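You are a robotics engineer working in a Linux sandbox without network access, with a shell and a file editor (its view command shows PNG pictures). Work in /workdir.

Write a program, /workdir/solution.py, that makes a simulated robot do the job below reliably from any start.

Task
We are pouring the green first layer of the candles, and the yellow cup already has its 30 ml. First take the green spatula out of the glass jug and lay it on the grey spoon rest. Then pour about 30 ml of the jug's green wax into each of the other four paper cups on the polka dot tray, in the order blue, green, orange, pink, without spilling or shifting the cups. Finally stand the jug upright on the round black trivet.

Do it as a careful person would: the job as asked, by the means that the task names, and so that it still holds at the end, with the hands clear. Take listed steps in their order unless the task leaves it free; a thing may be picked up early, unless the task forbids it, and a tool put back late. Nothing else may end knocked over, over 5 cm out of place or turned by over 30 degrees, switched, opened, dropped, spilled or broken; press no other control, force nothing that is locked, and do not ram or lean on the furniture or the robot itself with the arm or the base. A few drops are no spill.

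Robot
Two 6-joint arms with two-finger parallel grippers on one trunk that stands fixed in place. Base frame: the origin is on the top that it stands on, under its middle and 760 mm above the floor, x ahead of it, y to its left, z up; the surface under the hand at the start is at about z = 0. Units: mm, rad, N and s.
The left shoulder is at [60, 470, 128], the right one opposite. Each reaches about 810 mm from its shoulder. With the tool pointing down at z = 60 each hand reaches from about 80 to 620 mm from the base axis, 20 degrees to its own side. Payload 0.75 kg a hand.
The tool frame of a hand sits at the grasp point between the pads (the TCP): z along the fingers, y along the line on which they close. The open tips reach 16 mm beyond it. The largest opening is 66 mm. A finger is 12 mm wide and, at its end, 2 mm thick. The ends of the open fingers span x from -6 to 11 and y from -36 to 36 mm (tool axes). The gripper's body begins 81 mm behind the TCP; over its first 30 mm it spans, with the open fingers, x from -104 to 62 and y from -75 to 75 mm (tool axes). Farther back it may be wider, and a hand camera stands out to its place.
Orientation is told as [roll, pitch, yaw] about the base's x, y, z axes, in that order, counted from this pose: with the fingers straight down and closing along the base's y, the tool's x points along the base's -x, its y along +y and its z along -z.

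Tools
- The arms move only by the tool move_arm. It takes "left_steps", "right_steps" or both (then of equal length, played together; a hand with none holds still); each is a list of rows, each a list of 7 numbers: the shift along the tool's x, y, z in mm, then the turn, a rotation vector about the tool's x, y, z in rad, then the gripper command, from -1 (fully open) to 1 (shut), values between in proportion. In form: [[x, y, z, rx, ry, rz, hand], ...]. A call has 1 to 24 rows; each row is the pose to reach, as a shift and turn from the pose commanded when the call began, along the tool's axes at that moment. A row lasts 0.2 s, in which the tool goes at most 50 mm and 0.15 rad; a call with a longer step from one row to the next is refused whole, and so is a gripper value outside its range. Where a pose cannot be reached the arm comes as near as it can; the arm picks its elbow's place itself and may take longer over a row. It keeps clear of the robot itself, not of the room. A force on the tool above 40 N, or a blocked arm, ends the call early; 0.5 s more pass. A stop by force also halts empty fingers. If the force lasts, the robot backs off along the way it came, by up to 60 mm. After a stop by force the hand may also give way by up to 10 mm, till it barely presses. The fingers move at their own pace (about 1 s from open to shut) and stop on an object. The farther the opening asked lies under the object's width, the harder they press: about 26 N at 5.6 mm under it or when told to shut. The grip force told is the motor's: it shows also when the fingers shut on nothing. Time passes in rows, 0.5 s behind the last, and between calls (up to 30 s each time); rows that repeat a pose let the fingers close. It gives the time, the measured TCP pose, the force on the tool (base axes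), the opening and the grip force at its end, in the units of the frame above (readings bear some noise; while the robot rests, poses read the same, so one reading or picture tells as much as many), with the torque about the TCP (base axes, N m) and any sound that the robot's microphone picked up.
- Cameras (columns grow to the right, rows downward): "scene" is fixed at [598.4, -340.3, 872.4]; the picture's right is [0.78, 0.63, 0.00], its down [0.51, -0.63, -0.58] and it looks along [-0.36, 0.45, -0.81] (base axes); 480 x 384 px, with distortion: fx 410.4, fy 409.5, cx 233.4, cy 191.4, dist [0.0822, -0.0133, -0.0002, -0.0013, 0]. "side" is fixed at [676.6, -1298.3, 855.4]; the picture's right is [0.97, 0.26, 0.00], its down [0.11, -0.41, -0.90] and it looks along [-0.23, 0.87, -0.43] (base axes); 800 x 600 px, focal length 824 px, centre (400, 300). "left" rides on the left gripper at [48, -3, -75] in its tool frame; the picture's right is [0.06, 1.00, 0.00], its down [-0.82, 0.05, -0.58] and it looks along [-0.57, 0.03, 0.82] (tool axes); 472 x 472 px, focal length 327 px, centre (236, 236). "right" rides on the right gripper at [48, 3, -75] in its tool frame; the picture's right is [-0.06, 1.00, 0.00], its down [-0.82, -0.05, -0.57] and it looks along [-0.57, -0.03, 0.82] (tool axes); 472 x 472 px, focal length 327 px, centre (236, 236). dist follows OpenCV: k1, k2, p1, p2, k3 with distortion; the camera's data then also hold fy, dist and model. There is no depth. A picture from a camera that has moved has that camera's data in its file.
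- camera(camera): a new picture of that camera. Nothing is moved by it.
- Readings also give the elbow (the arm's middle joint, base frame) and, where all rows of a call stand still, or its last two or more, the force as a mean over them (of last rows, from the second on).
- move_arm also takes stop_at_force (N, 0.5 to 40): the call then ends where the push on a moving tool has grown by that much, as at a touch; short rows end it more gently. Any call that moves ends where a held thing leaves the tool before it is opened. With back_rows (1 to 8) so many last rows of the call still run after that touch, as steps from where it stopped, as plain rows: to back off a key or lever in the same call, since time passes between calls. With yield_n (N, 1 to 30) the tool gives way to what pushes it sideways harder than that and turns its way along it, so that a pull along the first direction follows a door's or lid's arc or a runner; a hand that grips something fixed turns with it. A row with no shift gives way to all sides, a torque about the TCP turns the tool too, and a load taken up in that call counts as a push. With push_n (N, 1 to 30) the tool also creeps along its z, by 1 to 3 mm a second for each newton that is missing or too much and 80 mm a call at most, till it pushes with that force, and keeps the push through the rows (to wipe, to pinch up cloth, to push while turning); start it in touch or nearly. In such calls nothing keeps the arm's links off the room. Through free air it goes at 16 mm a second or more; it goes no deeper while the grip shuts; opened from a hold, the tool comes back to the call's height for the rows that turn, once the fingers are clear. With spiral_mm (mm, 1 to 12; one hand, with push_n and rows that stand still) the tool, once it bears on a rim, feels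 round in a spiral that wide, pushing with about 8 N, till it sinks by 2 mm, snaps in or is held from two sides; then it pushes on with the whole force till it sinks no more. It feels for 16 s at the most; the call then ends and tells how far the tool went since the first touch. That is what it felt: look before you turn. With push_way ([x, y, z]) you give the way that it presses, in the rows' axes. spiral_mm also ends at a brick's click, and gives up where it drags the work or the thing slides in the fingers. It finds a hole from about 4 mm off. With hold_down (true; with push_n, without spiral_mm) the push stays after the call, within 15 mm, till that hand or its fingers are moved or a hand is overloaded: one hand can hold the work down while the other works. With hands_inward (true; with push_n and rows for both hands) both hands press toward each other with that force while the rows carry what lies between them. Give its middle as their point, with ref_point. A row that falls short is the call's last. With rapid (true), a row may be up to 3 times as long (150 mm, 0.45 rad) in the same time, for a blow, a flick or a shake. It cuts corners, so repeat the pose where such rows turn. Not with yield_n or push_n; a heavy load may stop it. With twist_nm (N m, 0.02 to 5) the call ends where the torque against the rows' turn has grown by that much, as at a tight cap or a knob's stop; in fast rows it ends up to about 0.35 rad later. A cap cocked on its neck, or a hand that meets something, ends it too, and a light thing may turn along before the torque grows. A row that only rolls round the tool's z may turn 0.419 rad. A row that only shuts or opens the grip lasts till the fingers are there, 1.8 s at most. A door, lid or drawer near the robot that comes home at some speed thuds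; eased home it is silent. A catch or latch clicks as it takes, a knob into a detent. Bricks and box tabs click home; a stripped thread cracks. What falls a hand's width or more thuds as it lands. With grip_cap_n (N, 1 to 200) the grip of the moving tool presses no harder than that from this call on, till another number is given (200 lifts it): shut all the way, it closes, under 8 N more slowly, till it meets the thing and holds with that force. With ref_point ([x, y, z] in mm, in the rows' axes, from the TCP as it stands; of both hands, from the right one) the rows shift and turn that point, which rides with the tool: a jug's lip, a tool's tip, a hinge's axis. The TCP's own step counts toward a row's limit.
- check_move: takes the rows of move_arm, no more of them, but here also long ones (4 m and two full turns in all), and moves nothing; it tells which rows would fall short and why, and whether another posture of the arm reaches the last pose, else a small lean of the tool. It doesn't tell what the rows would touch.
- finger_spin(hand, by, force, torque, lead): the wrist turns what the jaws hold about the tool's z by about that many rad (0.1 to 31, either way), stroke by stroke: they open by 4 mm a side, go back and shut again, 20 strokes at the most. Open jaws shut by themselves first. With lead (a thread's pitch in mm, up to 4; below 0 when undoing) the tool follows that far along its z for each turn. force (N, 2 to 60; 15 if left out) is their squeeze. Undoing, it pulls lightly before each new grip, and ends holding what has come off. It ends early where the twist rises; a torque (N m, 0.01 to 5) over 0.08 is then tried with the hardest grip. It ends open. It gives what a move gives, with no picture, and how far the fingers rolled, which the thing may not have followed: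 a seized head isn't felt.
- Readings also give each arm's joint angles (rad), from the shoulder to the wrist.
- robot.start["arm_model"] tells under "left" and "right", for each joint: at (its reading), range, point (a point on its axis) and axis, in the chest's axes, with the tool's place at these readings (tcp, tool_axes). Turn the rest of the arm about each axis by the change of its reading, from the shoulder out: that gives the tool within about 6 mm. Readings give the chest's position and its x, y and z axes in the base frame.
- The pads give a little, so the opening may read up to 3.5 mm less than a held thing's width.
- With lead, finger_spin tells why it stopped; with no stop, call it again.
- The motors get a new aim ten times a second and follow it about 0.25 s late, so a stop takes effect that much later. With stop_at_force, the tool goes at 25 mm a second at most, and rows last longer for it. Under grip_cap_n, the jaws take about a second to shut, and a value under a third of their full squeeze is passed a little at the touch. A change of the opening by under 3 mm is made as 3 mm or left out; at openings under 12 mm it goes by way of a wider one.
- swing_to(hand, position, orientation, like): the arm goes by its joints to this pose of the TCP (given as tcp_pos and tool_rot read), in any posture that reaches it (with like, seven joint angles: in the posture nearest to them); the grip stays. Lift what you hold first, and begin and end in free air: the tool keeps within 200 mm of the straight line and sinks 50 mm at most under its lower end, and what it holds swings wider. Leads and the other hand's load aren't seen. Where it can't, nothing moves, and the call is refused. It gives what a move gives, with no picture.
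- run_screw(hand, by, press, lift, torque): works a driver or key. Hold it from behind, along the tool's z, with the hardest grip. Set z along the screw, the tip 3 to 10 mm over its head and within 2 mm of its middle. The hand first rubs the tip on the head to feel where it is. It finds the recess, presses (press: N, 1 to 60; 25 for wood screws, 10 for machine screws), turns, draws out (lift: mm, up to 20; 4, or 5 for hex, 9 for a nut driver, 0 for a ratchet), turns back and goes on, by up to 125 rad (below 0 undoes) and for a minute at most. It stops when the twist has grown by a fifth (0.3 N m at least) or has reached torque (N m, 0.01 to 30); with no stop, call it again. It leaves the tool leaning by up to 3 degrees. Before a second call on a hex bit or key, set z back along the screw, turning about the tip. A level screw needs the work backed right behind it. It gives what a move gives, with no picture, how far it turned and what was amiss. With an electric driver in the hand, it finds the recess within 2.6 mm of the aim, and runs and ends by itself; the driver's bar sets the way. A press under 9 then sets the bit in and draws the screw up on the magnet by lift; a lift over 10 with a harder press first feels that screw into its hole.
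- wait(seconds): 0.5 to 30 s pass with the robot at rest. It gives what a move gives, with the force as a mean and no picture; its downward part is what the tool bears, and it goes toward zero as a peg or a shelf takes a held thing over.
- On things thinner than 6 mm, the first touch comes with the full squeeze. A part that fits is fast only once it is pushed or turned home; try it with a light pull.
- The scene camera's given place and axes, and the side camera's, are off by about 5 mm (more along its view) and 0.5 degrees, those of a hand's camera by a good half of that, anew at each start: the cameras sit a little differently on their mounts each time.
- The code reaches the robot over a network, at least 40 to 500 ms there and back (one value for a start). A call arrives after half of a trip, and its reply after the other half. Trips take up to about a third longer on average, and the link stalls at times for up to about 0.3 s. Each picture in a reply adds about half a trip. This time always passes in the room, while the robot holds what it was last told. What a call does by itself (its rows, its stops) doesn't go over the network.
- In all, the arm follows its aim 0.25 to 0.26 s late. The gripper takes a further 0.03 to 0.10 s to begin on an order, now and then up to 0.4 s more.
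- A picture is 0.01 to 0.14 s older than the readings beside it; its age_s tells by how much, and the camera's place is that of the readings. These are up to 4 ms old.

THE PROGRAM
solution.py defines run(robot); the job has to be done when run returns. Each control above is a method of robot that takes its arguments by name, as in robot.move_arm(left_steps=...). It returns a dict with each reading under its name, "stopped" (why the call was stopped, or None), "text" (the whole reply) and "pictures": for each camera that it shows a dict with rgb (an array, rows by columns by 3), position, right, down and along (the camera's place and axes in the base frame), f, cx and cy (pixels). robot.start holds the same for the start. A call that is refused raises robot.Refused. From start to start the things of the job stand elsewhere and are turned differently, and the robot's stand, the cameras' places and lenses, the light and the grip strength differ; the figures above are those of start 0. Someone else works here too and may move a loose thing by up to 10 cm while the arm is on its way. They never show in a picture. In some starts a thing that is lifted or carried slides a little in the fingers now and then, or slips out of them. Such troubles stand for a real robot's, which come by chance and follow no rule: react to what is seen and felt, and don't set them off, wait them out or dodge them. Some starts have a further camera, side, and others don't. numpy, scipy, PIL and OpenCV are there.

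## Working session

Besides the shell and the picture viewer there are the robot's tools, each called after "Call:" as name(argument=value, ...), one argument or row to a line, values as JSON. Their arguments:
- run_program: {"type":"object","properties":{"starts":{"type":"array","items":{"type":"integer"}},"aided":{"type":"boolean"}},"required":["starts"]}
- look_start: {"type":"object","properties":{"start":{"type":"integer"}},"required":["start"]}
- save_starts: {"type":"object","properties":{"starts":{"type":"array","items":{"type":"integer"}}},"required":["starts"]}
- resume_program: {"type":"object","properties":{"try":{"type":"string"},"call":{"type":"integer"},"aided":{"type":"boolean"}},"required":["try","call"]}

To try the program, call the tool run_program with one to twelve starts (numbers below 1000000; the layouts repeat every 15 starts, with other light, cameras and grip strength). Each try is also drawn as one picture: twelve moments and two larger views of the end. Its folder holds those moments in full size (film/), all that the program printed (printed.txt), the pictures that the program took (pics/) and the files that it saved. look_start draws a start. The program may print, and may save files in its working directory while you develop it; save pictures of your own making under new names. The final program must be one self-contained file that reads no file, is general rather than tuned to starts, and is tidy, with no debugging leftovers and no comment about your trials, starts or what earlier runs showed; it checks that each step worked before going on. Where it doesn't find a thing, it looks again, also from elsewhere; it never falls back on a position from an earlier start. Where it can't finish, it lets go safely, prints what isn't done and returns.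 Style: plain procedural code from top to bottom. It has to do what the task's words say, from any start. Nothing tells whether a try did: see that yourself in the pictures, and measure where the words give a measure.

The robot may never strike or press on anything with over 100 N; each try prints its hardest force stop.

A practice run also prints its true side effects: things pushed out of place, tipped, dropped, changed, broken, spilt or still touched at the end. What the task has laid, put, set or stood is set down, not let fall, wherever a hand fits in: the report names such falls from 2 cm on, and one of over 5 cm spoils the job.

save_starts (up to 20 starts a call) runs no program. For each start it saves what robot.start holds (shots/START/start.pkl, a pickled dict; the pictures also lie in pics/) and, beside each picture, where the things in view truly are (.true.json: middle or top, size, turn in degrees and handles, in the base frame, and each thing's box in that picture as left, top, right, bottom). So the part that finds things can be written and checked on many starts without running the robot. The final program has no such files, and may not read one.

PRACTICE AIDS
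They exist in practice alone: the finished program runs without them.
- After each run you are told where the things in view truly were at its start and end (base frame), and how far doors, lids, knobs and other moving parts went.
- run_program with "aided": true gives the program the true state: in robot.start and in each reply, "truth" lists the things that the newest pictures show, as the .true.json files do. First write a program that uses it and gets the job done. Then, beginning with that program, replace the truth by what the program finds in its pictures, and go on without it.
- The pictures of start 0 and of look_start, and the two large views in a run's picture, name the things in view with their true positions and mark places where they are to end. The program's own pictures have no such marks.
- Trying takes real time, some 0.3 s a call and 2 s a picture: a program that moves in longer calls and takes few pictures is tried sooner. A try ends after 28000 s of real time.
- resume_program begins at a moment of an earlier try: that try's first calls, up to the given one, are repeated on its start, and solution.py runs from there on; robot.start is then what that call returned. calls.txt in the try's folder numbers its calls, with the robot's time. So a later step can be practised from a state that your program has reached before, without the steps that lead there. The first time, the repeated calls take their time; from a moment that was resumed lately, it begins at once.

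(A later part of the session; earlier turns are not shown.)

View /workdir/view/m1.png

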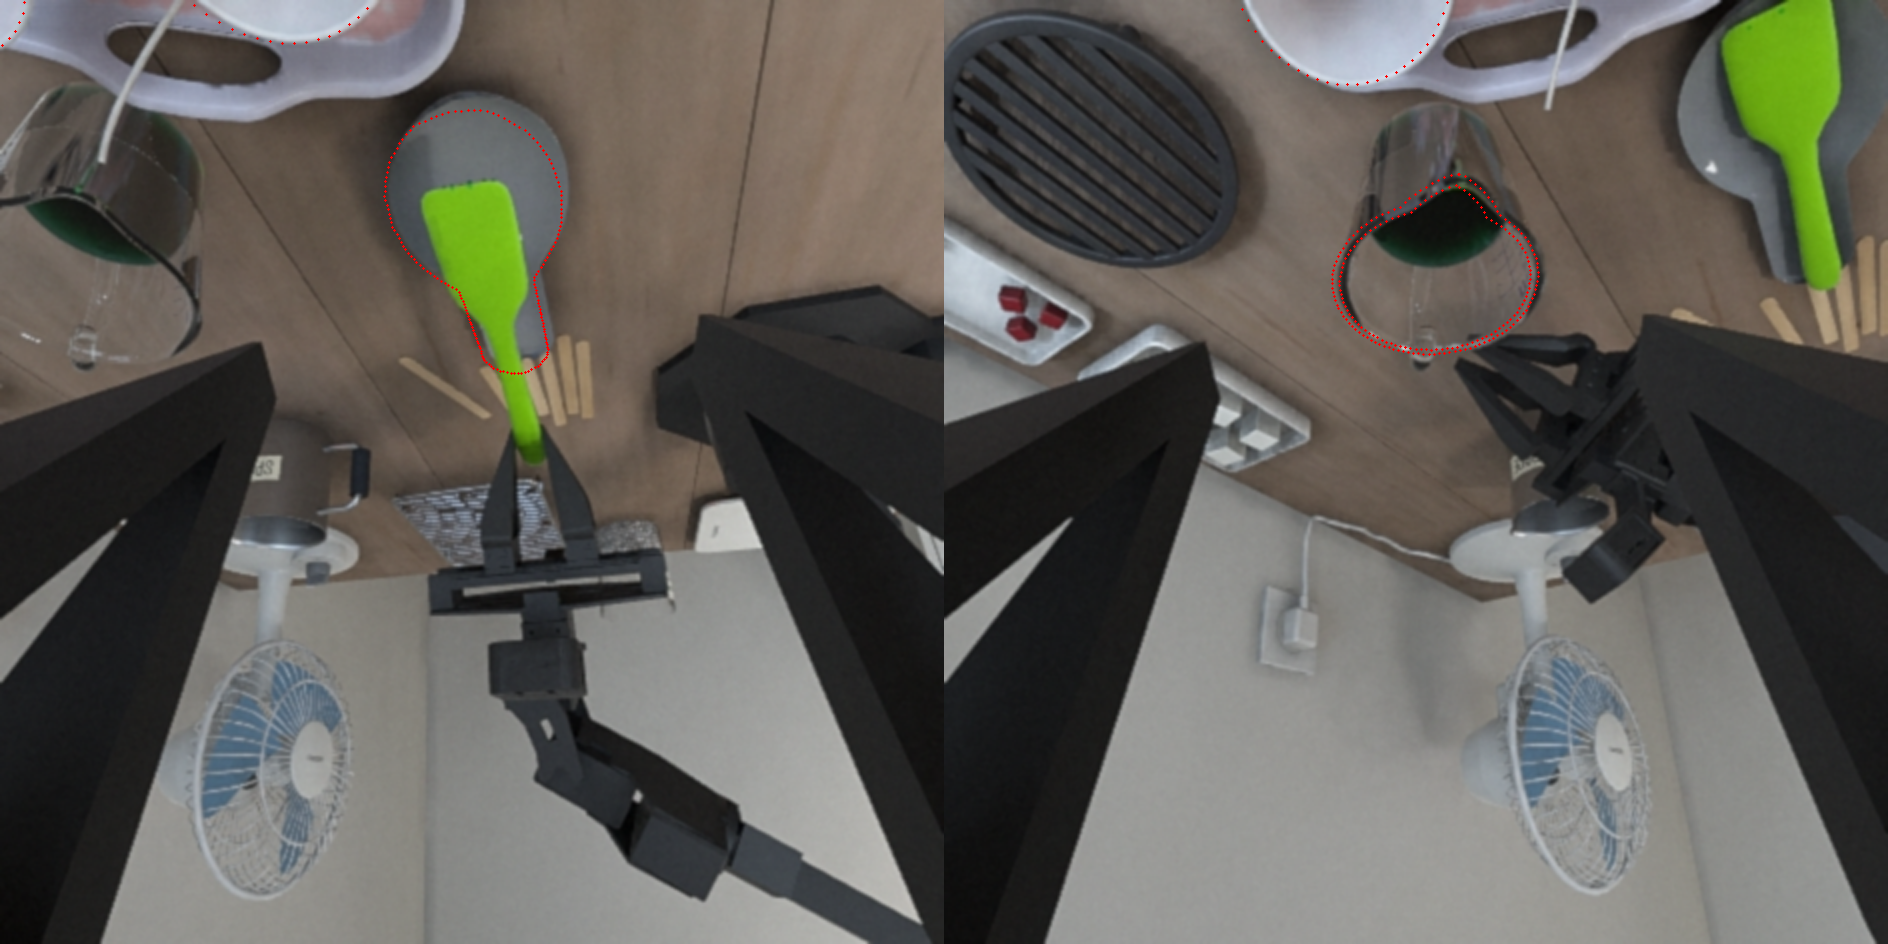

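```bash
cd /workdir; ls; ls src dev runs; wc -l src/*; cat src/a_head.py src/b_kin.py src/c_move.py
```

```text
dev
pics
runs
shots
solution.py
src
start0
view
dev:
ba0.pkl
ba0.py
base.py
build.sh
cal.pkl
calib.pkl
crop.py
e1.py
e2.py
e3.py
e4.py
e5.py
e6.py
e7.py
err.pkl
forces.py
mont.py
mot.py
off.py
old_carve.py
pr.sh
sim.py
sim2.py
summ.py
t1.py
t2.py
t3.py
t4.py
t5.py
t6.py
t7.py
t8.py
u1.py
u10.py
u11.py
u12.py
u2.py
u3.py
u4.py
u5.py
u6.py
u7.py
u8.py
u9.py
vis.py
z_dev.py

runs:
002_start0
003_start0
003_start3
003_start7
004_start7
005_start7
006_start7
007_start7
008_start1
008_start2
008_start4
008_start5
008_start6
008_start9
009_start7

src:
a_head.py
b_kin.py
c_move.py
d_vis.py
e_find.py
f_spatula.py
g_jug.py
h_run.py
   52 src/a_head.py
   96 src/b_kin.py
  154 src/c_move.py
  299 src/d_vis.py
   97 src/e_find.py
  156 src/f_spatula.py
  209 src/g_jug.py
   10 src/h_run.py
 1073 total
"""Spatula onto the spoon rest, 30 ml of wax into each of four cups, jug onto the trivet.

The left hand does the work and the right hand's camera watches it. Lengths are in mm and
angles in degrees, except joint angles and rotation vectors, which are in rad. A pose is a
position p and a rotation matrix R.
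"""
from itertools import product

import cv2
import numpy as np
from scipy.ndimage import label, map_coordinates
from scipy.optimize import least_squares
from scipy.spatial.transform import Rotation

# The robot
HANDS = ("left", "right")
JOINTS = [0, 1, 3, 4, 5, 6]
UP = np.array([0.0, 0.0, 1.0])
TOOL_DOWN = np.diag([-1.0, 1.0, -1.0])
PARK = np.array([0.1, -0.35, 1.6, 0.0, 1.75, 0.1])
FLYING_HEIGHT = 225
FINGERTIPS = np.array([[7.8, -33, 16], [-2, -33, 16], [7.8, 33, 16], [-2, 33, 16]])
HAND_BALLS = np.array([[2, 33, 4, 12], [2, -33, 4, 12], [0, 40, -35, 28], [0, -40, -35, 28], [0, 0, -30, 25],
                       [0, 40, -97, 38], [0, -40, -97, 38], [-68, 0, -100, 42], [42, 0, -92, 28],
                       [0, 0, -150, 50], [0, 0, -200, 50]], float)
TRUNK = np.array([[0, 0, z, 55] for z in range(50, 500, 70)], float)
TABLE_MIDDLE = np.array([380.0, 0.0, 0.0])
HAND_CAMERA_SPREAD = np.array([2, 2, 4, 0.006, 0.006, 0.006, 0.015, 0.015, 0.02, 0.04, 0.04, 0.04])
FIXED_CAMERA_SPREAD = np.array([5, 5, 8, 0.01, 0.01, 0.01, 1, 1, 1, 1, 1, 1])
LEVEL = np.array([20, 20, 0.01, 1e-4, 1e-4, 0.3])
FREE = np.array([15, 15, 15, 0.15, 0.2, 0.2])

# The job and the shapes of its things. The jug's frame has its origin under its axis and x toward the spout.
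ORDER = ("blue", "green", "orange", "pink")
PORTION = 30.0
HUES = {"blue": 197, "green": 86, "orange": 32, "pink": 335, "yellow": 56}
CUP_RADIUS, CUP_TOP, WICK_TOP = 37.5, 82.0, 155.0
CUP_INSIDE = (7.6, 27.1, 82.0, 34.3)  # height and radius at the floor, and at the top
JUG_INSIDE = (5.0, 39.0, 97.0, 48.0)
TRIVET_TOP = 18.0
LIP = np.array([64.0, 0.0, 97.0])
HANDLE = np.array([-85.0, 0.0, 60.0])
JUG_BALLS = np.array([[0, 0, 35, 56], [0, 0, 70, 58], [50, 0, 90, 18], [-75, 0, 60, 38]], float)
GIVE = 6.0  # the jug's weight tips it forward by so much between the pads

S = {}


class Failed(Exception):
    """A step could not be done."""


# ---------------------------------------------------------------- geometry and kinematics

def unit(v):
    return v / np.maximum(np.linalg.norm(v, axis=-1, keepdims=True), 1e-9)


def rot(vector):
    return cv2.Rodrigues(np.array(vector, float))[0]


def rotvec(R):
    return Rotation.from_matrix(R).as_rotvec()


def rot_z(degrees):
    return rot([0, 0, np.radians(degrees)])


def rot_y(degrees):
    return rot([0, np.radians(degrees), 0])


def squared(axes):
    u, _, vt = np.linalg.svd(np.array(axes, float).T)
    return u @ vt


def bearing(v):
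    return np.degrees(np.arctan2(v[1], v[0]))


def tool_axes(heading, lean):
    """Fingers lean from straight down toward heading; the camera trails behind them."""
    return rot_z(heading) @ rot_y(-lean) @ TOOL_DOWN


def read_pose(reply, hand):
    turn = Rotation.from_euler("xyz", reply[hand + "_tool_rot"]).as_matrix()
    return np.array(reply[hand + "_tcp_pos"], float), turn @ TOOL_DOWN


def chain(hand, q):
    """Tool position and axes, and each joint's point and axis, at the joint angles q."""
    arm = S["arm"][hand]
    R, t, points, axes = np.eye(3), np.zeros(3), [], []
    for point, axis, angle in zip(arm["point"], arm["axis"], q - arm["at"]):
        points.append(R @ point + t)
        axes.append(R @ axis)
        R = R @ rot(axis * angle)
        t = points[-1] - R @ point
    return R @ arm["tcp"] + t, R @ arm["axes"], np.array(points), np.array(axes)


def fk(hand, q):
    return chain(hand, q)[:2]


def ik(hand, p, R, seed):
    q = np.array(seed, float)
    for _ in range(30):
        p_now, R_now, points, axes = chain(hand, q)
        error = np.r_[(p - p_now) / 200, cv2.Rodrigues(R @ R_now.T)[0].ravel()]
        if np.abs(error).max() < 1e-4:
            return q
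        J = np.vstack([np.cross(axes, p_now - points).T / 200, axes.T])
        step = J.T @ np.linalg.solve(J @ J.T + 1e-4 * np.eye(6), error)
        q += step * min(1, 0.4 / np.abs(step).max())
    return None


def read_joints(hand, pose=None):
    seed = np.array(S["reply"][hand + "_joint angles"])[JOINTS]
    q = ik(hand, *(pose or read_pose(S["reply"], hand)), seed)
    return seed if q is None else q


def begin(robot):
    start = robot.start
    chest, frame = np.array(start["chest position"], float), squared(start["chest axes"])
    S.clear()
    S.update(robot=robot, reply=start, arm={}, mount={}, told={}, aim={}, trim={}, jaws={}, clear={}, tips={},
             places={}, holding=None)
    S["error"] = {name: np.zeros(12) for name in start["pictures"]}
    for hand in HANDS:
        model, picture = start["arm_model"][hand], start["pictures"][hand]
        S["arm"][hand] = dict(
            at=np.array(model["at"])[JOINTS], range=np.array(model["range"])[JOINTS],
            point=np.array(model["point"])[JOINTS] @ frame.T + chest,
            axis=unit(np.array(model["axis"])[JOINTS]) @ frame.T,
            tcp=frame @ model["tcp"] + chest, axes=frame @ squared(model["tool_axes"]))
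        p, R = S["told"][hand] = read_pose(start, hand)
        axes = squared([picture["right"], picture["down"], picture["along"]])
        S["mount"][hand] = R.T @ (picture["position"] - p), R.T @ axes
        S["aim"][hand], S["trim"][hand], S["jaws"][hand] = read_joints(hand), np.zeros(6), -1.0


# ---------------------------------------------------------------- moving the arms
# Joint angles are the true ones: the readings plus the offsets found by calibrate().

def slack(hand, q):
    """How far (rad) a posture is from joint limits, the trunk, a straight elbow and a straight wrist."""
    if q is None:
        return -1.0
    read, limits = q - S["error"][hand][6:], S["arm"][hand]["range"]
    return min((read - limits[:, 0]).min() - 0.05, (limits[:, 1] - read).min() - 0.05,
               1.3 - read[0], read[2] - 0.3, abs(read[4]) - 0.2)


def posture(hand, p, R, bend=1):
    """Joint angles for a tool pose with the wrist bent down (1) or up (-1); None if there are none."""
    wrist = p - 200 * R[:, 2] - S["arm"][hand]["point"][1]
    if np.linalg.norm(wrist) > 600:
        return None
    swing = np.radians(bearing(wrist)) * np.sign(S["arm"][hand]["axis"][0, 2])
    for roll, spin in ((0, 0), (0, 2), (0, -2), (1.2, 0), (-1.2, 0)):
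        q = ik(hand, p, R, [swing, 0.2, 1.4, roll, 0.8 * bend, spin])
        if q is not None:
            if q[4] * bend < 0:
                q = q * [1, 1, 1, 1, -1, 1] + [0, 0, 0, np.pi, 0, np.pi]
            q = (q + np.pi) % (2 * np.pi) - np.pi
            if slack(hand, q) > 0:
                return q
    return None


def arm_balls(hand, q):
    """Balls (x, y, z, radius) that enclose the hand and the forearm."""
    p, R, points, _ = chain(hand, q)
    forearm = np.c_[np.linspace(points[2], p - 200 * R[:, 2], 5), np.full(5, 45)]
    return np.vstack([np.c_[HAND_BALLS[:, :3] @ R.T + p, HAND_BALLS[:, 3]], forearm])


def clearance(a, b):
    return (np.linalg.norm(a[:, None, :3] - b[:, :3], axis=2) - a[:, None, 3] - b[:, 3]).min()


def joints_now(hand):
    return read_joints(hand) + S["error"][hand][6:]


def tool_now(hand="left"):
    return fk(hand, joints_now(hand))


def opening():
    return S["reply"]["left_gripper_width"]


def play(hand, path, jaws=None, trim=None):
    """Runs through the postures, one a row. The trim makes up for sag and friction."""
    if jaws is not None:
        S["jaws"][hand] = 1 - jaws / 33
    trims = np.linspace(S["trim"][hand], S["trim"][hand] if trim is None else trim, len(path) + 1)[1:]
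    poses = [fk(hand, q - S["error"][hand][6:] + t) for q, t in zip(path, trims)]
    for first in range(0, len(poses), 24):
        (p0, R0), part = S["told"][hand], poses[first:first + 24]
        rows = [np.r_[(p - p0) @ R0, rotvec(R0.T @ R), S["jaws"][hand]].tolist() for p, R in part]
        S["reply"] = reply = S["robot"].move_arm(**{hand + "_steps": rows})
        if reply["stopped"] or "out of reach" in reply["text"]:
            S["told"][hand], S["aim"][hand], S["trim"][hand] = read_pose(reply, hand), joints_now(hand), np.zeros(6)
            return False
        S["told"][hand] = part[-1]
    S["aim"][hand], S["trim"][hand] = path[-1], trims[-1]
    return True


def eased(count):
    u = np.arange(1, count + 1) / count
    return u * u * (3 - 2 * u)


def joint_path(hand, q0, q1, pace=40):
    """From rest to rest by the joints, at most pace mm a row."""
    poses = [fk(hand, q) for q in np.linspace(q0, q1, 7)]
    longest = max(max(np.linalg.norm(b[0] - a[0]), 320 * np.linalg.norm(rotvec(a[1].T @ b[1])))
                  for a, b in zip(poses, poses[1:]))
    return [q0 + (q1 - q0) * u for u in eased(2 + int(9 * longest / pace))]


def pose_path(hand, poses, q):
    """The postures along the poses, starting near q; None if one of them is out of reach."""
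    path = []
    for p, R in poses:
        step = ik(hand, p, R, q)
        if slack(hand, step) < -0.04 or np.abs(step - q).max() > 0.4:
            return None
        q = step
        path.append(q)
    return path


def line_path(hand, q, p, R=None, pace=25):
    p0, R0 = fk(hand, q)
    turn = np.zeros(3) if R is None else rotvec(R @ R0.T)
    count = 2 + int(1.5 * max(np.linalg.norm(p - p0), 320 * np.linalg.norm(turn)) / pace)
    return pose_path(hand, [(p0 + (p - p0) * u, rot(turn * u) @ R0) for u in eased(count)], q)


def slide(p, R=None, pace=25, jaws=None, trim=None):
    """Moves the left tool in a straight line."""
    path = line_path("left", S["aim"]["left"], p, R, pace)
    return path is not None and play("left", path, jaws, trim)


def settle(hand="left", rounds=3, within=1.0):
    """Trims the command until the tool is where it is meant to be."""
    for _ in range(rounds):
        (p, R), (p_aim, R_aim) = tool_now(hand), fk(hand, S["aim"][hand])
        if max(np.linalg.norm(p - p_aim), 150 * np.linalg.norm(rotvec(R @ R_aim.T))) < within:
            break
        lag = np.clip(S["aim"][hand] - joints_now(hand), -0.05, 0.05)
        if not play(hand, [S["aim"][hand]] * 2, trim=S["trim"][hand] + 0.85 * lag):
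            break


def set_jaws(width):
    return play("left", [S["aim"]["left"]], jaws=width)


def swing(hand, q, jaws=None):
    """Goes to a posture with the wrist bent the other way; both ends must be high and free."""
    read = q - S["error"][hand][6:]
    p, R = fk(hand, read)
    S["reply"] = S["robot"].swing_to(hand=hand, position=p.tolist(), like=np.insert(read, 2, 0).tolist(),
                                     orientation=Rotation.from_matrix(R @ TOOL_DOWN).as_euler("xyz").tolist())
    S["told"][hand], S["aim"][hand], S["trim"][hand] = (p, R), q, np.zeros(6)
    if S["reply"]["stopped"] or np.abs(joints_now(hand) - q).max() > 0.2:
        S["told"][hand], S["aim"][hand] = read_pose(S["reply"], hand), joints_now(hand)
        return False
    return play(hand, [q], jaws)


def travel(hand, q, jaws=66):
    """Moves an empty hand to a posture, without dipping on the way."""
    for _ in range(3):
        q0 = S["aim"][hand]
        if q0[4] * q[4] < 0:
            arrived = swing(hand, q, jaws)
        else:
            path = joint_path(hand, q0, q)
            heights = [fk(hand, step)[0][2] for step in path]
            dip = min(heights[0], heights[-1]) - min(heights)
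            lift = np.array([0, -1, 0, 0, 0, 0]) * dip / 250
            path = [step + lift * np.sin(np.pi * u) for step, u in zip(path, eased(len(path)))]
            arrived = play(hand, path, jaws, np.zeros(6))
        if arrived:
            return
    raise Failed(f"the {hand} arm is held up")
```

```bash
cd /workdir; cat src/d_vis.py src/e_find.py
```

```text
# ---------------------------------------------------------------- pictures

def make_view(name, picture):
    rgb = cv2.GaussianBlur(picture["rgb"].astype(np.float32), (0, 0), 0.6)
    red, green, blue = np.moveaxis(rgb, 2, 0)
    told = np.array(picture["position"], float), squared([picture["right"], picture["down"], picture["along"]])
    view = dict(picture, name=name, told=told, rgb=rgb, hsv=cv2.cvtColor(rgb / 255, cv2.COLOR_RGB2HSV),
                white=rgb.min(2), light=60 * np.log(rgb.mean(2) + 20),
                grey=600 * cv2.GaussianBlur((blue - red) / (rgb.sum(2) + 30), (0, 0), 0.8),
                lime=np.clip(green - blue - 3 * np.maximum(red - 0.8 * green, 0), 0, 255))
    S["clear"].setdefault(name, np.ones(red.shape, np.float32))
    if name in HANDS:
        tool = told[1] @ S["mount"][name][1].T
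        view["q"] = read_joints(name, (told[0] - tool @ S["mount"][name][0], tool))
    return view


def snap(name):
    return make_view(name, S["robot"].camera(camera=name)["pictures"][name])


def camera_pose(view, error=None):
    """A camera's error is its mount's shift and turn, then the offsets of its arm's joints."""
    name = view["name"]
    error = S["error"][name] if error is None else error
    c, R = view["told"]
    if name in HANDS:
        p, tool = fk(name, view["q"] + error[6:])
        c, R = p + tool @ S["mount"][name][0], tool @ S["mount"][name][1]
    return c + R @ error[:3], R @ rot(error[3:6])


def project(view, points, pose=None):
    c, R = pose or camera_pose(view)
    local = (np.asarray(points, float) - c) @ R
    depth = np.maximum(local[..., 2], 1)
    x, y = local[..., 0] / depth, local[..., 1] / depth
    if view.get("dist") is not None:
        k1, k2, p1, p2, k3 = view["dist"]
        r2 = np.minimum(x * x + y * y, 1.5)
        gain = 1 + k1 * r2 + k2 * r2 ** 2 + k3 * r2 ** 3
        x, y = (x * gain + 2 * p1 * x * y + p2 * (r2 + 2 * x * x),
                y * gain + p1 * (r2 + 2 * y * y) + 2 * p2 * x * y)
    return np.stack([view["cx"] - 0.5 + view["f"] * x, view["cy"] - 0.5 + view.get("fy", view["f"]) * y], -1)


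def sample(image, uv, order=1):
    return map_coordinates(image, [uv[..., 1], uv[..., 0]], order=order)


def in_sight(view, uv):
    return sample(S["clear"][view["name"]], uv) > 0.9


def colour_at(view, points):
    """Hue, saturation and value where the points show; all 0 outside the picture."""
    uv = project(view, points)
    return [sample(view["hsv"][..., k], uv, 0) for k in range(3)]


def angle_gap(a, b):
    return np.abs((a - b + 180) % 360 - 180)


def view_posture(hand, target, heading, slope, distance):
    """The posture in which the camera sees the target above the open fingers, looking so steeply down."""
    R = tool_axes(heading, 69 - slope)
    p = target - distance * (rot_z(heading) @ rot_y(slope))[:, 0] - R @ S["mount"][hand][0]
    return posture(hand, p, R) if p[2] > FLYING_HEIGHT and slope > 20 else None


def free_way(hand, q0, q1, avoid):
    gaps = [clearance(arm_balls(hand, q), avoid) for q in np.linspace(q0, q1, 9)]
    return gaps[-1] > 30 and min(gaps) >= min(gaps[0], 25)


def look(hand, target, turn, slope, distance, avoid=None):
    """Takes a picture of the target, turned so far from the arm's own bearing, or as nearly so as the
    arm can while it keeps clear of the other arm and the balls to avoid. Gives a list of one view, or none."""
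    other = HANDS[hand == "left"]
    avoid = np.vstack([arm_balls(other, S["aim"][other]), TRUNK] + ([] if avoid is None else [avoid]))
    heading = bearing(target - S["arm"][hand]["point"][1]) + turn
    changes = product((0, -10, 10, -20, 20, -35, 35, -55, 55), (0, -7, 7, -14, -22, -30), (0, -30, 30, 60, 110, 180))
    for change in sorted(changes, key=lambda change: np.abs(change) @ [0.1, 0.16, 0.04]):
        q = view_posture(hand, target, *np.add(change, (heading, slope, distance)))
        if slack(hand, q) > 0.05 and (S["aim"][hand][4] < 0 or free_way(hand, S["aim"][hand], q, avoid)):
            travel(hand, q)
            return [snap(hand)]
    return []


# ---------------------------------------------------------------- outlines
# An outline is a row of points, each with the way in which the picture gets brighter and its tangent.

def outline_of(x, y, z, sign):
    """A closed, anticlockwise outline that is brighter outside (sign 1) or inside (sign -1)."""
    along = unit(np.c_[np.roll(x, -1) - np.roll(x, 1), np.roll(y, -1) - np.roll(y, 1), 0 * x])
    return np.stack([np.c_[x, y, np.full(len(x), z)], sign * np.cross(along, UP), along], 1)


def ring(radius, z, sign=-1, count=60):
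    angle = np.arange(count) * 2 * np.pi / count
    return outline_of(radius * np.cos(angle), radius * np.sin(angle), z, sign)


def mirrored(half, z, sign):
    """The outline whose upper half runs through the corners (x, y) from +x to -x."""
    corners = np.vstack([half, np.array(half)[::-1] * [1, -1]])
    run = np.r_[0, np.cumsum(np.linalg.norm(np.diff(corners, axis=0), axis=1))]
    return outline_of(*(np.interp(np.arange(0, run[-1], 3.0), run, corners[:, k]) for k in (0, 1)), z, sign)


def teardrop(radius, spout, spread, sign):
    angle = np.arange(0, 181, 3.0)
    r = radius + spout * np.clip(1 - np.hypot(angle, 2) / spread, 0, 1)
    return mirrored(np.c_[r * np.cos(np.radians(angle)), r * np.sin(np.radians(angle))], LIP[2], sign)


CUP_RIM = ring(CUP_RADIUS, CUP_TOP)
JUG_RIM = np.vstack([teardrop(51.8, 15.3, 26, 1), teardrop(48, 13.5, 21, -1)])
TRIVET_EDGE = ring(73.5, 12, 1, 120)
REST_EDGE = mirrored([(108, 0), (107, 6), (102, 14), (95, 20), (85, 23.5), (10, 23.5), (0, 31), (-10, 37),
                      (-20, 42), (-30, 45), (-50, 47), (-70, 44), (-80, 40), (-90, 34), (-100, 24), (-105, 17),
                      (-108, 0)], 18, -1)
SPATULA_EDGE = mirrored([(103, 0), (101, 5), (96, 8.5), (85, 10), (40, 9), (-5, 7.8), (-20, 8.5), (-28, 12),
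                         (-38, 18), (-47, 21), (-60, 22.3), (-95, 22.5), (-103, 18), (-105, 0)], 0, -1)


def placed(outline, p, R=np.eye(3)):
    moved = outline @ R.T
    moved[:, 0] += p
    return moved


def search(views, channel, outline, centre, half, yaws=(0,), scales=(1,), step=2.0, count=1):
    """The best level places (p, R, score) for the outline near centre, from the views as seen from above."""
    reach = int(np.hypot(*outline[:, 0, :2].T).max() * max(scales) / step) + 2
    ticks = np.arange(-int(half / step) - reach, int(half / step) + reach + 1) * step
    x, y = np.meshgrid(centre[0] + ticks, centre[1] + ticks)
    grid = np.dstack([x, y, np.full(x.shape, centre[2] + outline[0, 0, 2])])
    field, seen = np.zeros(x.shape + (2,), np.float32), np.zeros(x.shape, np.float32)
    for view in views:
        uv = project(view, grid)
        slope = np.dstack(np.gradient(cv2.GaussianBlur(sample(view[channel], uv), (0, 0), 0.7))[::-1])
        clear = cv2.erode(np.float32(in_sight(view, uv)), np.ones((5, 5)))
        field += clear[..., None] * slope / (np.linalg.norm(slope, axis=2, keepdims=True) + 2)
        seen += clear
    field /= np.maximum(seen, 1)[..., None]
    best = np.full(np.subtract(x.shape, 2 * reach), -1, np.float32)
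    best_yaw = np.zeros(best.shape)
    for yaw, scale in product(yaws, scales):
        shape = placed(outline, 0, rot_z(yaw))
        cells = np.rint(shape[:, 0, :2] * scale / step).astype(int) + reach
        kernel = np.zeros((2 * reach + 1, 2 * reach + 1, 2), np.float32)
        np.add.at(kernel, (cells[:, 1], cells[:, 0]), shape[:, 1, :2] / len(shape))
        score = cv2.matchTemplate(field, kernel, cv2.TM_CCORR)
        best_yaw[score > best] = yaw
        best = np.maximum(best, score)
    found = []
    for _ in range(count):
        row, col = np.unravel_index(best.argmax(), best.shape)
        p = np.array([x[0, col + reach], y[row + reach, 0], centre[2]])
        found.append((p, rot_z(best_yaw[row, col]), best[row, col]))
        cv2.circle(best, (int(col), int(row)), int(1.1 * reach), -1, -1)
    return found


def edges(view, channel, outline, width, least=8):
    """For each point of the outline: the edge's pixel within width, its normal, and whether there is one."""
    pose = camera_pose(view)
    uv = project(view, outline[:, 0], pose)
    across, along = (project(view, outline[:, 0] + outline[:, k], pose) - uv for k in (1, 2))
    normal = unit(along[:, ::-1] * [1, -1])
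    normal *= np.sign((normal * across).sum(1))[:, None]
    shifts = np.linspace(-width, width, 61)
    line = uv[:, None] + shifts[:, None] * normal[:, None]
    rise = sample(view[channel], line + 0.7 * normal[:, None]) - sample(view[channel], line - 0.7 * normal[:, None])
    top = (rise * (1 - 0.3 * (shifts / width) ** 2)).argmax(1)
    good = in_sight(view, line).all(1) & (rise.max(1) > least) & (top > 0) & (top < len(shifts) - 1)
    return uv + shifts[top][:, None] * normal, normal, good


def misfit(view, points, found, pose):
    uv, normal, good = found
    return ((project(view, points[good], pose) - uv[good]) * normal[good]).sum(1)


def soften(gaps, scale=0.7):
    return np.sign(gaps) * np.sqrt(np.log1p((gaps / scale) ** 2))


def fit(views, channel, outline, p, R, spread=LEVEL, widths=(5, 3, 2)):
    """The pose near (p, R) that lays the outline on the pictures' edges, and the share of it that lies on them.
    The spread tells how far the pose may be off, as a shift and a turn in the thing's own axes."""
    poses, x = [camera_pose(view) for view in views], np.zeros(6)

    def pose_at(x):
        return p + R @ (x * spread)[:3], R @ rot((x * spread)[3:])

    def gaps(x):
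        points = placed(outline, *pose_at(x))[:, 0]
        return np.concatenate([[]] + [misfit(view, points, *pair) for view, *pair in zip(views, found, poses)])

    for width in widths:
        found = [edges(view, channel, placed(outline, *pose_at(x)), width) for view in views]
        x = least_squares(lambda x: np.r_[soften(gaps(x), width / 3) / 2, x], x, ftol=1e-4, x_scale="jac").x
    seen = sum(in_sight(view, project(view, placed(outline, *pose_at(x))[:, 0])).sum() for view in views)
    return (*pose_at(x), (np.abs(gaps(x)) < 1.5).sum() / max(seen, 0.6 * len(outline)))


# ---------------------------------------------------------------- the cups, and calibration on them

def cup_colour(view, p):
    wall = np.vstack([placed(ring(35 - 0.1 * depth, CUP_TOP - depth, 1), p) for depth in (6, 11, 16, 22)])
    facing = (unit(camera_pose(view)[0] - wall[:, 0]) * (wall[:, 1] - 0.1 * UP)).sum(1) > 0.15
    if facing.sum() < 20:
        return None
    hue, saturation, value = colour_at(view, wall[facing, 0])
    share = {name: np.mean((angle_gap(hue, h) < 14) & (saturation > 0.3) & (value > 0.25)) for name, h in HUES.items()}
    name = max(share, key=share.get)
    return name if share[name] > 0.4 else None


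def spot_cups(view, centre, half):
    cups = {}
    for p, _, score in search([view], "white", CUP_RIM, centre, half, scales=(0.94, 1, 1.06), count=9):
        name = cup_colour(view, p) if score > 0.3 else None
        if name:
            cups.setdefault(name, p)
    return cups


def learn_fingers(hand, views):
    """The open fingers are what stays dark in all views. Keeps their mask and their tips' corners."""
    brightest = np.max([view["rgb"].max(2) for view in views if view["name"] == hand], 0)
    rows, cols = brightest.shape
    seeds = [(int(0.52 * rows), int(0.08 * cols)), (int(0.52 * rows), int(0.92 * cols))]
    limit = max(np.median(brightest[r - 5:r + 5, c - 5:c + 5]) for r, c in seeds) + 40
    parts = label(brightest < limit)[0]
    corners, fingers = [], np.zeros((rows, cols), np.uint8)
    for inward, seed in zip((1, -1), seeds):
        finger = parts == parts[seed]
        pixels = np.argwhere(finger)[:, ::-1]
        fingers |= finger
        corners += [pixels[(pixels @ way).argmax()] for way in ((0.6 * inward, -0.8), (inward, 0.1))]
    S["clear"][hand] = np.float32(cv2.dilate(fingers, np.ones((7, 7), np.uint8)) == 0)
    S["tips"][hand] = np.array(corners)


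def adjust(views, cups, found):
    """Fits the cameras' errors and the cups' places to the rims' edges and the fingertips in all views."""
    names = sorted({view["name"] for view in views})
    spread = np.concatenate([HAND_CAMERA_SPREAD if name in HANDS else FIXED_CAMERA_SPREAD for name in names])

    def split(x):
        errors = dict(zip(names, (x[:len(spread)] * spread).reshape(-1, 12)))
        return errors, np.c_[x[len(spread):].reshape(-1, 2), np.zeros(len(cups))]

    def residuals(x):
        errors, places = split(x)
        points = np.vstack([CUP_RIM[:, 0] + p for p in places])
        gaps = [misfit(view, points, f, camera_pose(view, errors[view["name"]])) for view, f in zip(views, found)]
        for hand, view in {view["name"]: view for view in views if view["name"] in HANDS}.items():
            (c, R), error = S["mount"][hand], errors[hand]
            off = project(view, FINGERTIPS, (c + R @ error[:3], R @ rot(error[3:6]))) - S["tips"][hand]
            gaps.append(np.repeat(0.4 * off.ravel(), 10))
        return np.r_[soften(np.concatenate(gaps)) / 2, x[:len(spread)]]

    x = np.r_[np.concatenate([S["error"][name] for name in names]) / spread, np.array(list(cups.values()))[:, :2].ravel()]
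    errors, places = split(least_squares(residuals, x, ftol=1e-4, max_nfev=15).x)
    for hand in HANDS:
        S["aim"][hand] = S["aim"][hand] + (errors[hand] - S["error"][hand])[6:]
    S["error"].update(errors)
    return dict(zip(cups, places))


def calibrate(views, centre):
    """Finds the cups, and from them how the joints' readings and the cameras' mounts are off."""
    for hand in HANDS:
        learn_fingers(hand, views)
    spotted = [spot_cups(view, centre, 260) for view in views]
    cups = {name: np.median([s[name] for s in spotted if name in s], 0)
            for name in HUES if sum(name in s for s in spotted) > 1}
    if len(cups) < 3:
        return cups
    found = []
    for view, s in zip(views, spotted):
        rims = np.array([project(view, CUP_RIM[:, 0] + s.get(name, p)) for name, p in cups.items()])
        good = [name in s and np.linalg.norm(s[name] - p) < 70 for name, p in cups.items()]
        normals = unit(rims - rims.mean(1, keepdims=True))
        found.append((rims.reshape(-1, 2), normals.reshape(-1, 2), np.repeat(good, len(CUP_RIM))))
    cups = adjust(views, cups, found)
    for width in (6, 3.5, 2):
        rims = np.vstack([placed(CUP_RIM, p) for p in cups.values()])
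        cups = adjust(views, cups, [edges(view, "white", rims, width * (1 if view["name"] in HANDS else 0.6))
                                    for view in views])
    return cups


# ---------------------------------------------------------------- finding things

SHAPES = {  # picture channel, outline, yaws to try, least score, height and manner of the close looks
    "jug": ("light", JUG_RIM, range(0, 360, 8), 0.33, 90, [(0, 74, 230), (-60, 74, 230), (60, 74, 230)]),
    "spoon rest": ("grey", REST_EDGE, range(0, 360, 4), 0.6, 15, [(0, 72, 310), (-45, 66, 310)]),
    "trivet": ("light", TRIVET_EDGE, (0,), 0.42, 15, [(0, 62, 340)]),
    "spatula": ("lime", placed(SPATULA_EDGE, 10 * UP), range(0, 360, 3), 0.5, 10, [(0, 72, 310), (-45, 62, 310)]),
}


def sweep():
    """Places all over the table, to look at one after the other."""
    return [TABLE_MIDDLE + [x, y, 0] for y in (0, 220, -220, 420) for x in (-110, 130)]


def survey():
    """Finds the five cups and calibrates both arms on them."""
    for hand in HANDS[::-1]:
        travel(hand, PARK)
    views = [snap("scene")]
    cups = spot_cups(views[0], TABLE_MIDDLE, 450)
    for place in sweep():
        if len(cups) < 2:
            for view in look("left", place, 0, 65, 380):
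                cups = spot_cups(view, place, 260)
    for extra in (0, 12):
        if not cups:
            break
        centre = np.mean(list(cups.values()), 0)
        for hand, side in (("right", 1), ("left", -1)):
            travel(HANDS[hand == "left"], PARK)
            for turn, slope, distance in ((-60, 58, 320), (-20, 46, 340), (0, 68, 310), (30, 56, 290), (65, 62, 320))[::side]:
                views += look(hand, centre + 70 * UP, side * turn + extra, slope, distance + 2 * extra)
        cups = S["cups"] = calibrate(views, centre)
        dbg("cups", cups, *[(n, e[:3], np.degrees(e[6:])) for n, e in S["error"].items() if n in HANDS])
        if all(name in cups for name in ORDER):
            return
    raise Failed("the cups were not all found")


def guesses(name):
    """Where a thing may be: where it was last seen, where the scene camera suggests, then anywhere."""
    channel, outline, yaws = SHAPES[name][:3]
    if name in S["places"]:
        yield S["places"][name][0] * [1, 1, 0]
    for p, _, _ in search([snap("scene")], channel, outline, TABLE_MIDDLE, 480, yaws[::2], step=3, count=3):
        if np.linalg.norm(p - S["arm"]["left"]["point"][1]) < 850:
            yield p
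    yield from sweep()


def find(name, hand="left", avoid=None):
    """Looks for a thing until it has been seen from close by. Gives its pose and those views."""
    channel, outline, yaws, least, height, looks = SHAPES[name]
    for guess in guesses(name):
        for _ in range(2):
            views = [view for manner in looks for view in look(hand, guess + height * UP, *manner, avoid)]
            p, R, score = search(views, channel, outline, guess, 150, yaws)[0]
            dbg("find", name, guess, p, bearing(R[:, 0]), "score %.2f" % score)
            if score < 0.75 * least or np.linalg.norm(p - guess) < 40:
                break
            guess = p
        if score > least:
            S["places"][name] = fit(views, channel, outline, p, R)[:2]
            dbg("  found", S["places"][name][0], bearing(S["places"][name][1][:, 0]))
            return (*S["places"][name], views)
    raise Failed(f"the {name} was not found")


def still_there(name, views, within):
    """Whether the views show the thing where it was last found."""
    channel, outline, yaws, least = SHAPES[name][:4]
    p, R = S["places"][name]
    p_now, R_now, share = fit(views, channel, outline, p, R, widths=(7, 4, 2))
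    moved = np.linalg.norm(placed(outline, p_now, R_now)[:, 0] - placed(outline, p, R)[:, 0], axis=1).max()
    dbg("still there", name, p_now - p, "moved %.1f share %.2f" % (moved, share))
    return share > 0.3 and (moved if len(yaws) > 1 else np.linalg.norm(p_now - p)) < within


def wax_in(view, p, inside):
    """The millilitres in an upright cup or jug, from the height at which its far wall turns dark."""
    floor, floor_radius, top, top_radius = inside
    c = camera_pose(view)[0]
    heights = np.arange(floor - 4, top - 20, 0.2)
    radii = floor_radius + (top_radius - floor_radius) * (heights - floor) / (top - floor)
    angle = np.radians(bearing(p - c) + np.arange(-56, 57, 4))
    wall = p + radii[:, None, None] * np.c_[np.cos(angle), np.sin(angle), 0 * angle] + heights[:, None, None] * UP
    shade = np.median(sample(view["white"], project(view, wall)), axis=1)
    rise = shade[24:] - shade[:-24]
    k = (rise / (shade[:-24] + 40)).argmax()
    if shade[k] > 0.55 * shade[k + 24]:
        return 0.0
    level = np.interp((shade[k] + shade[k + 24]) / 2, np.maximum.accumulate(shade[k:k + 25]), heights[k:k + 25])
    radius = np.interp(level, heights, radii)
    return max(0.0, np.pi * (level - floor) * (radius ** 2 + radius * floor_radius + floor_radius ** 2) / 3000)
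```

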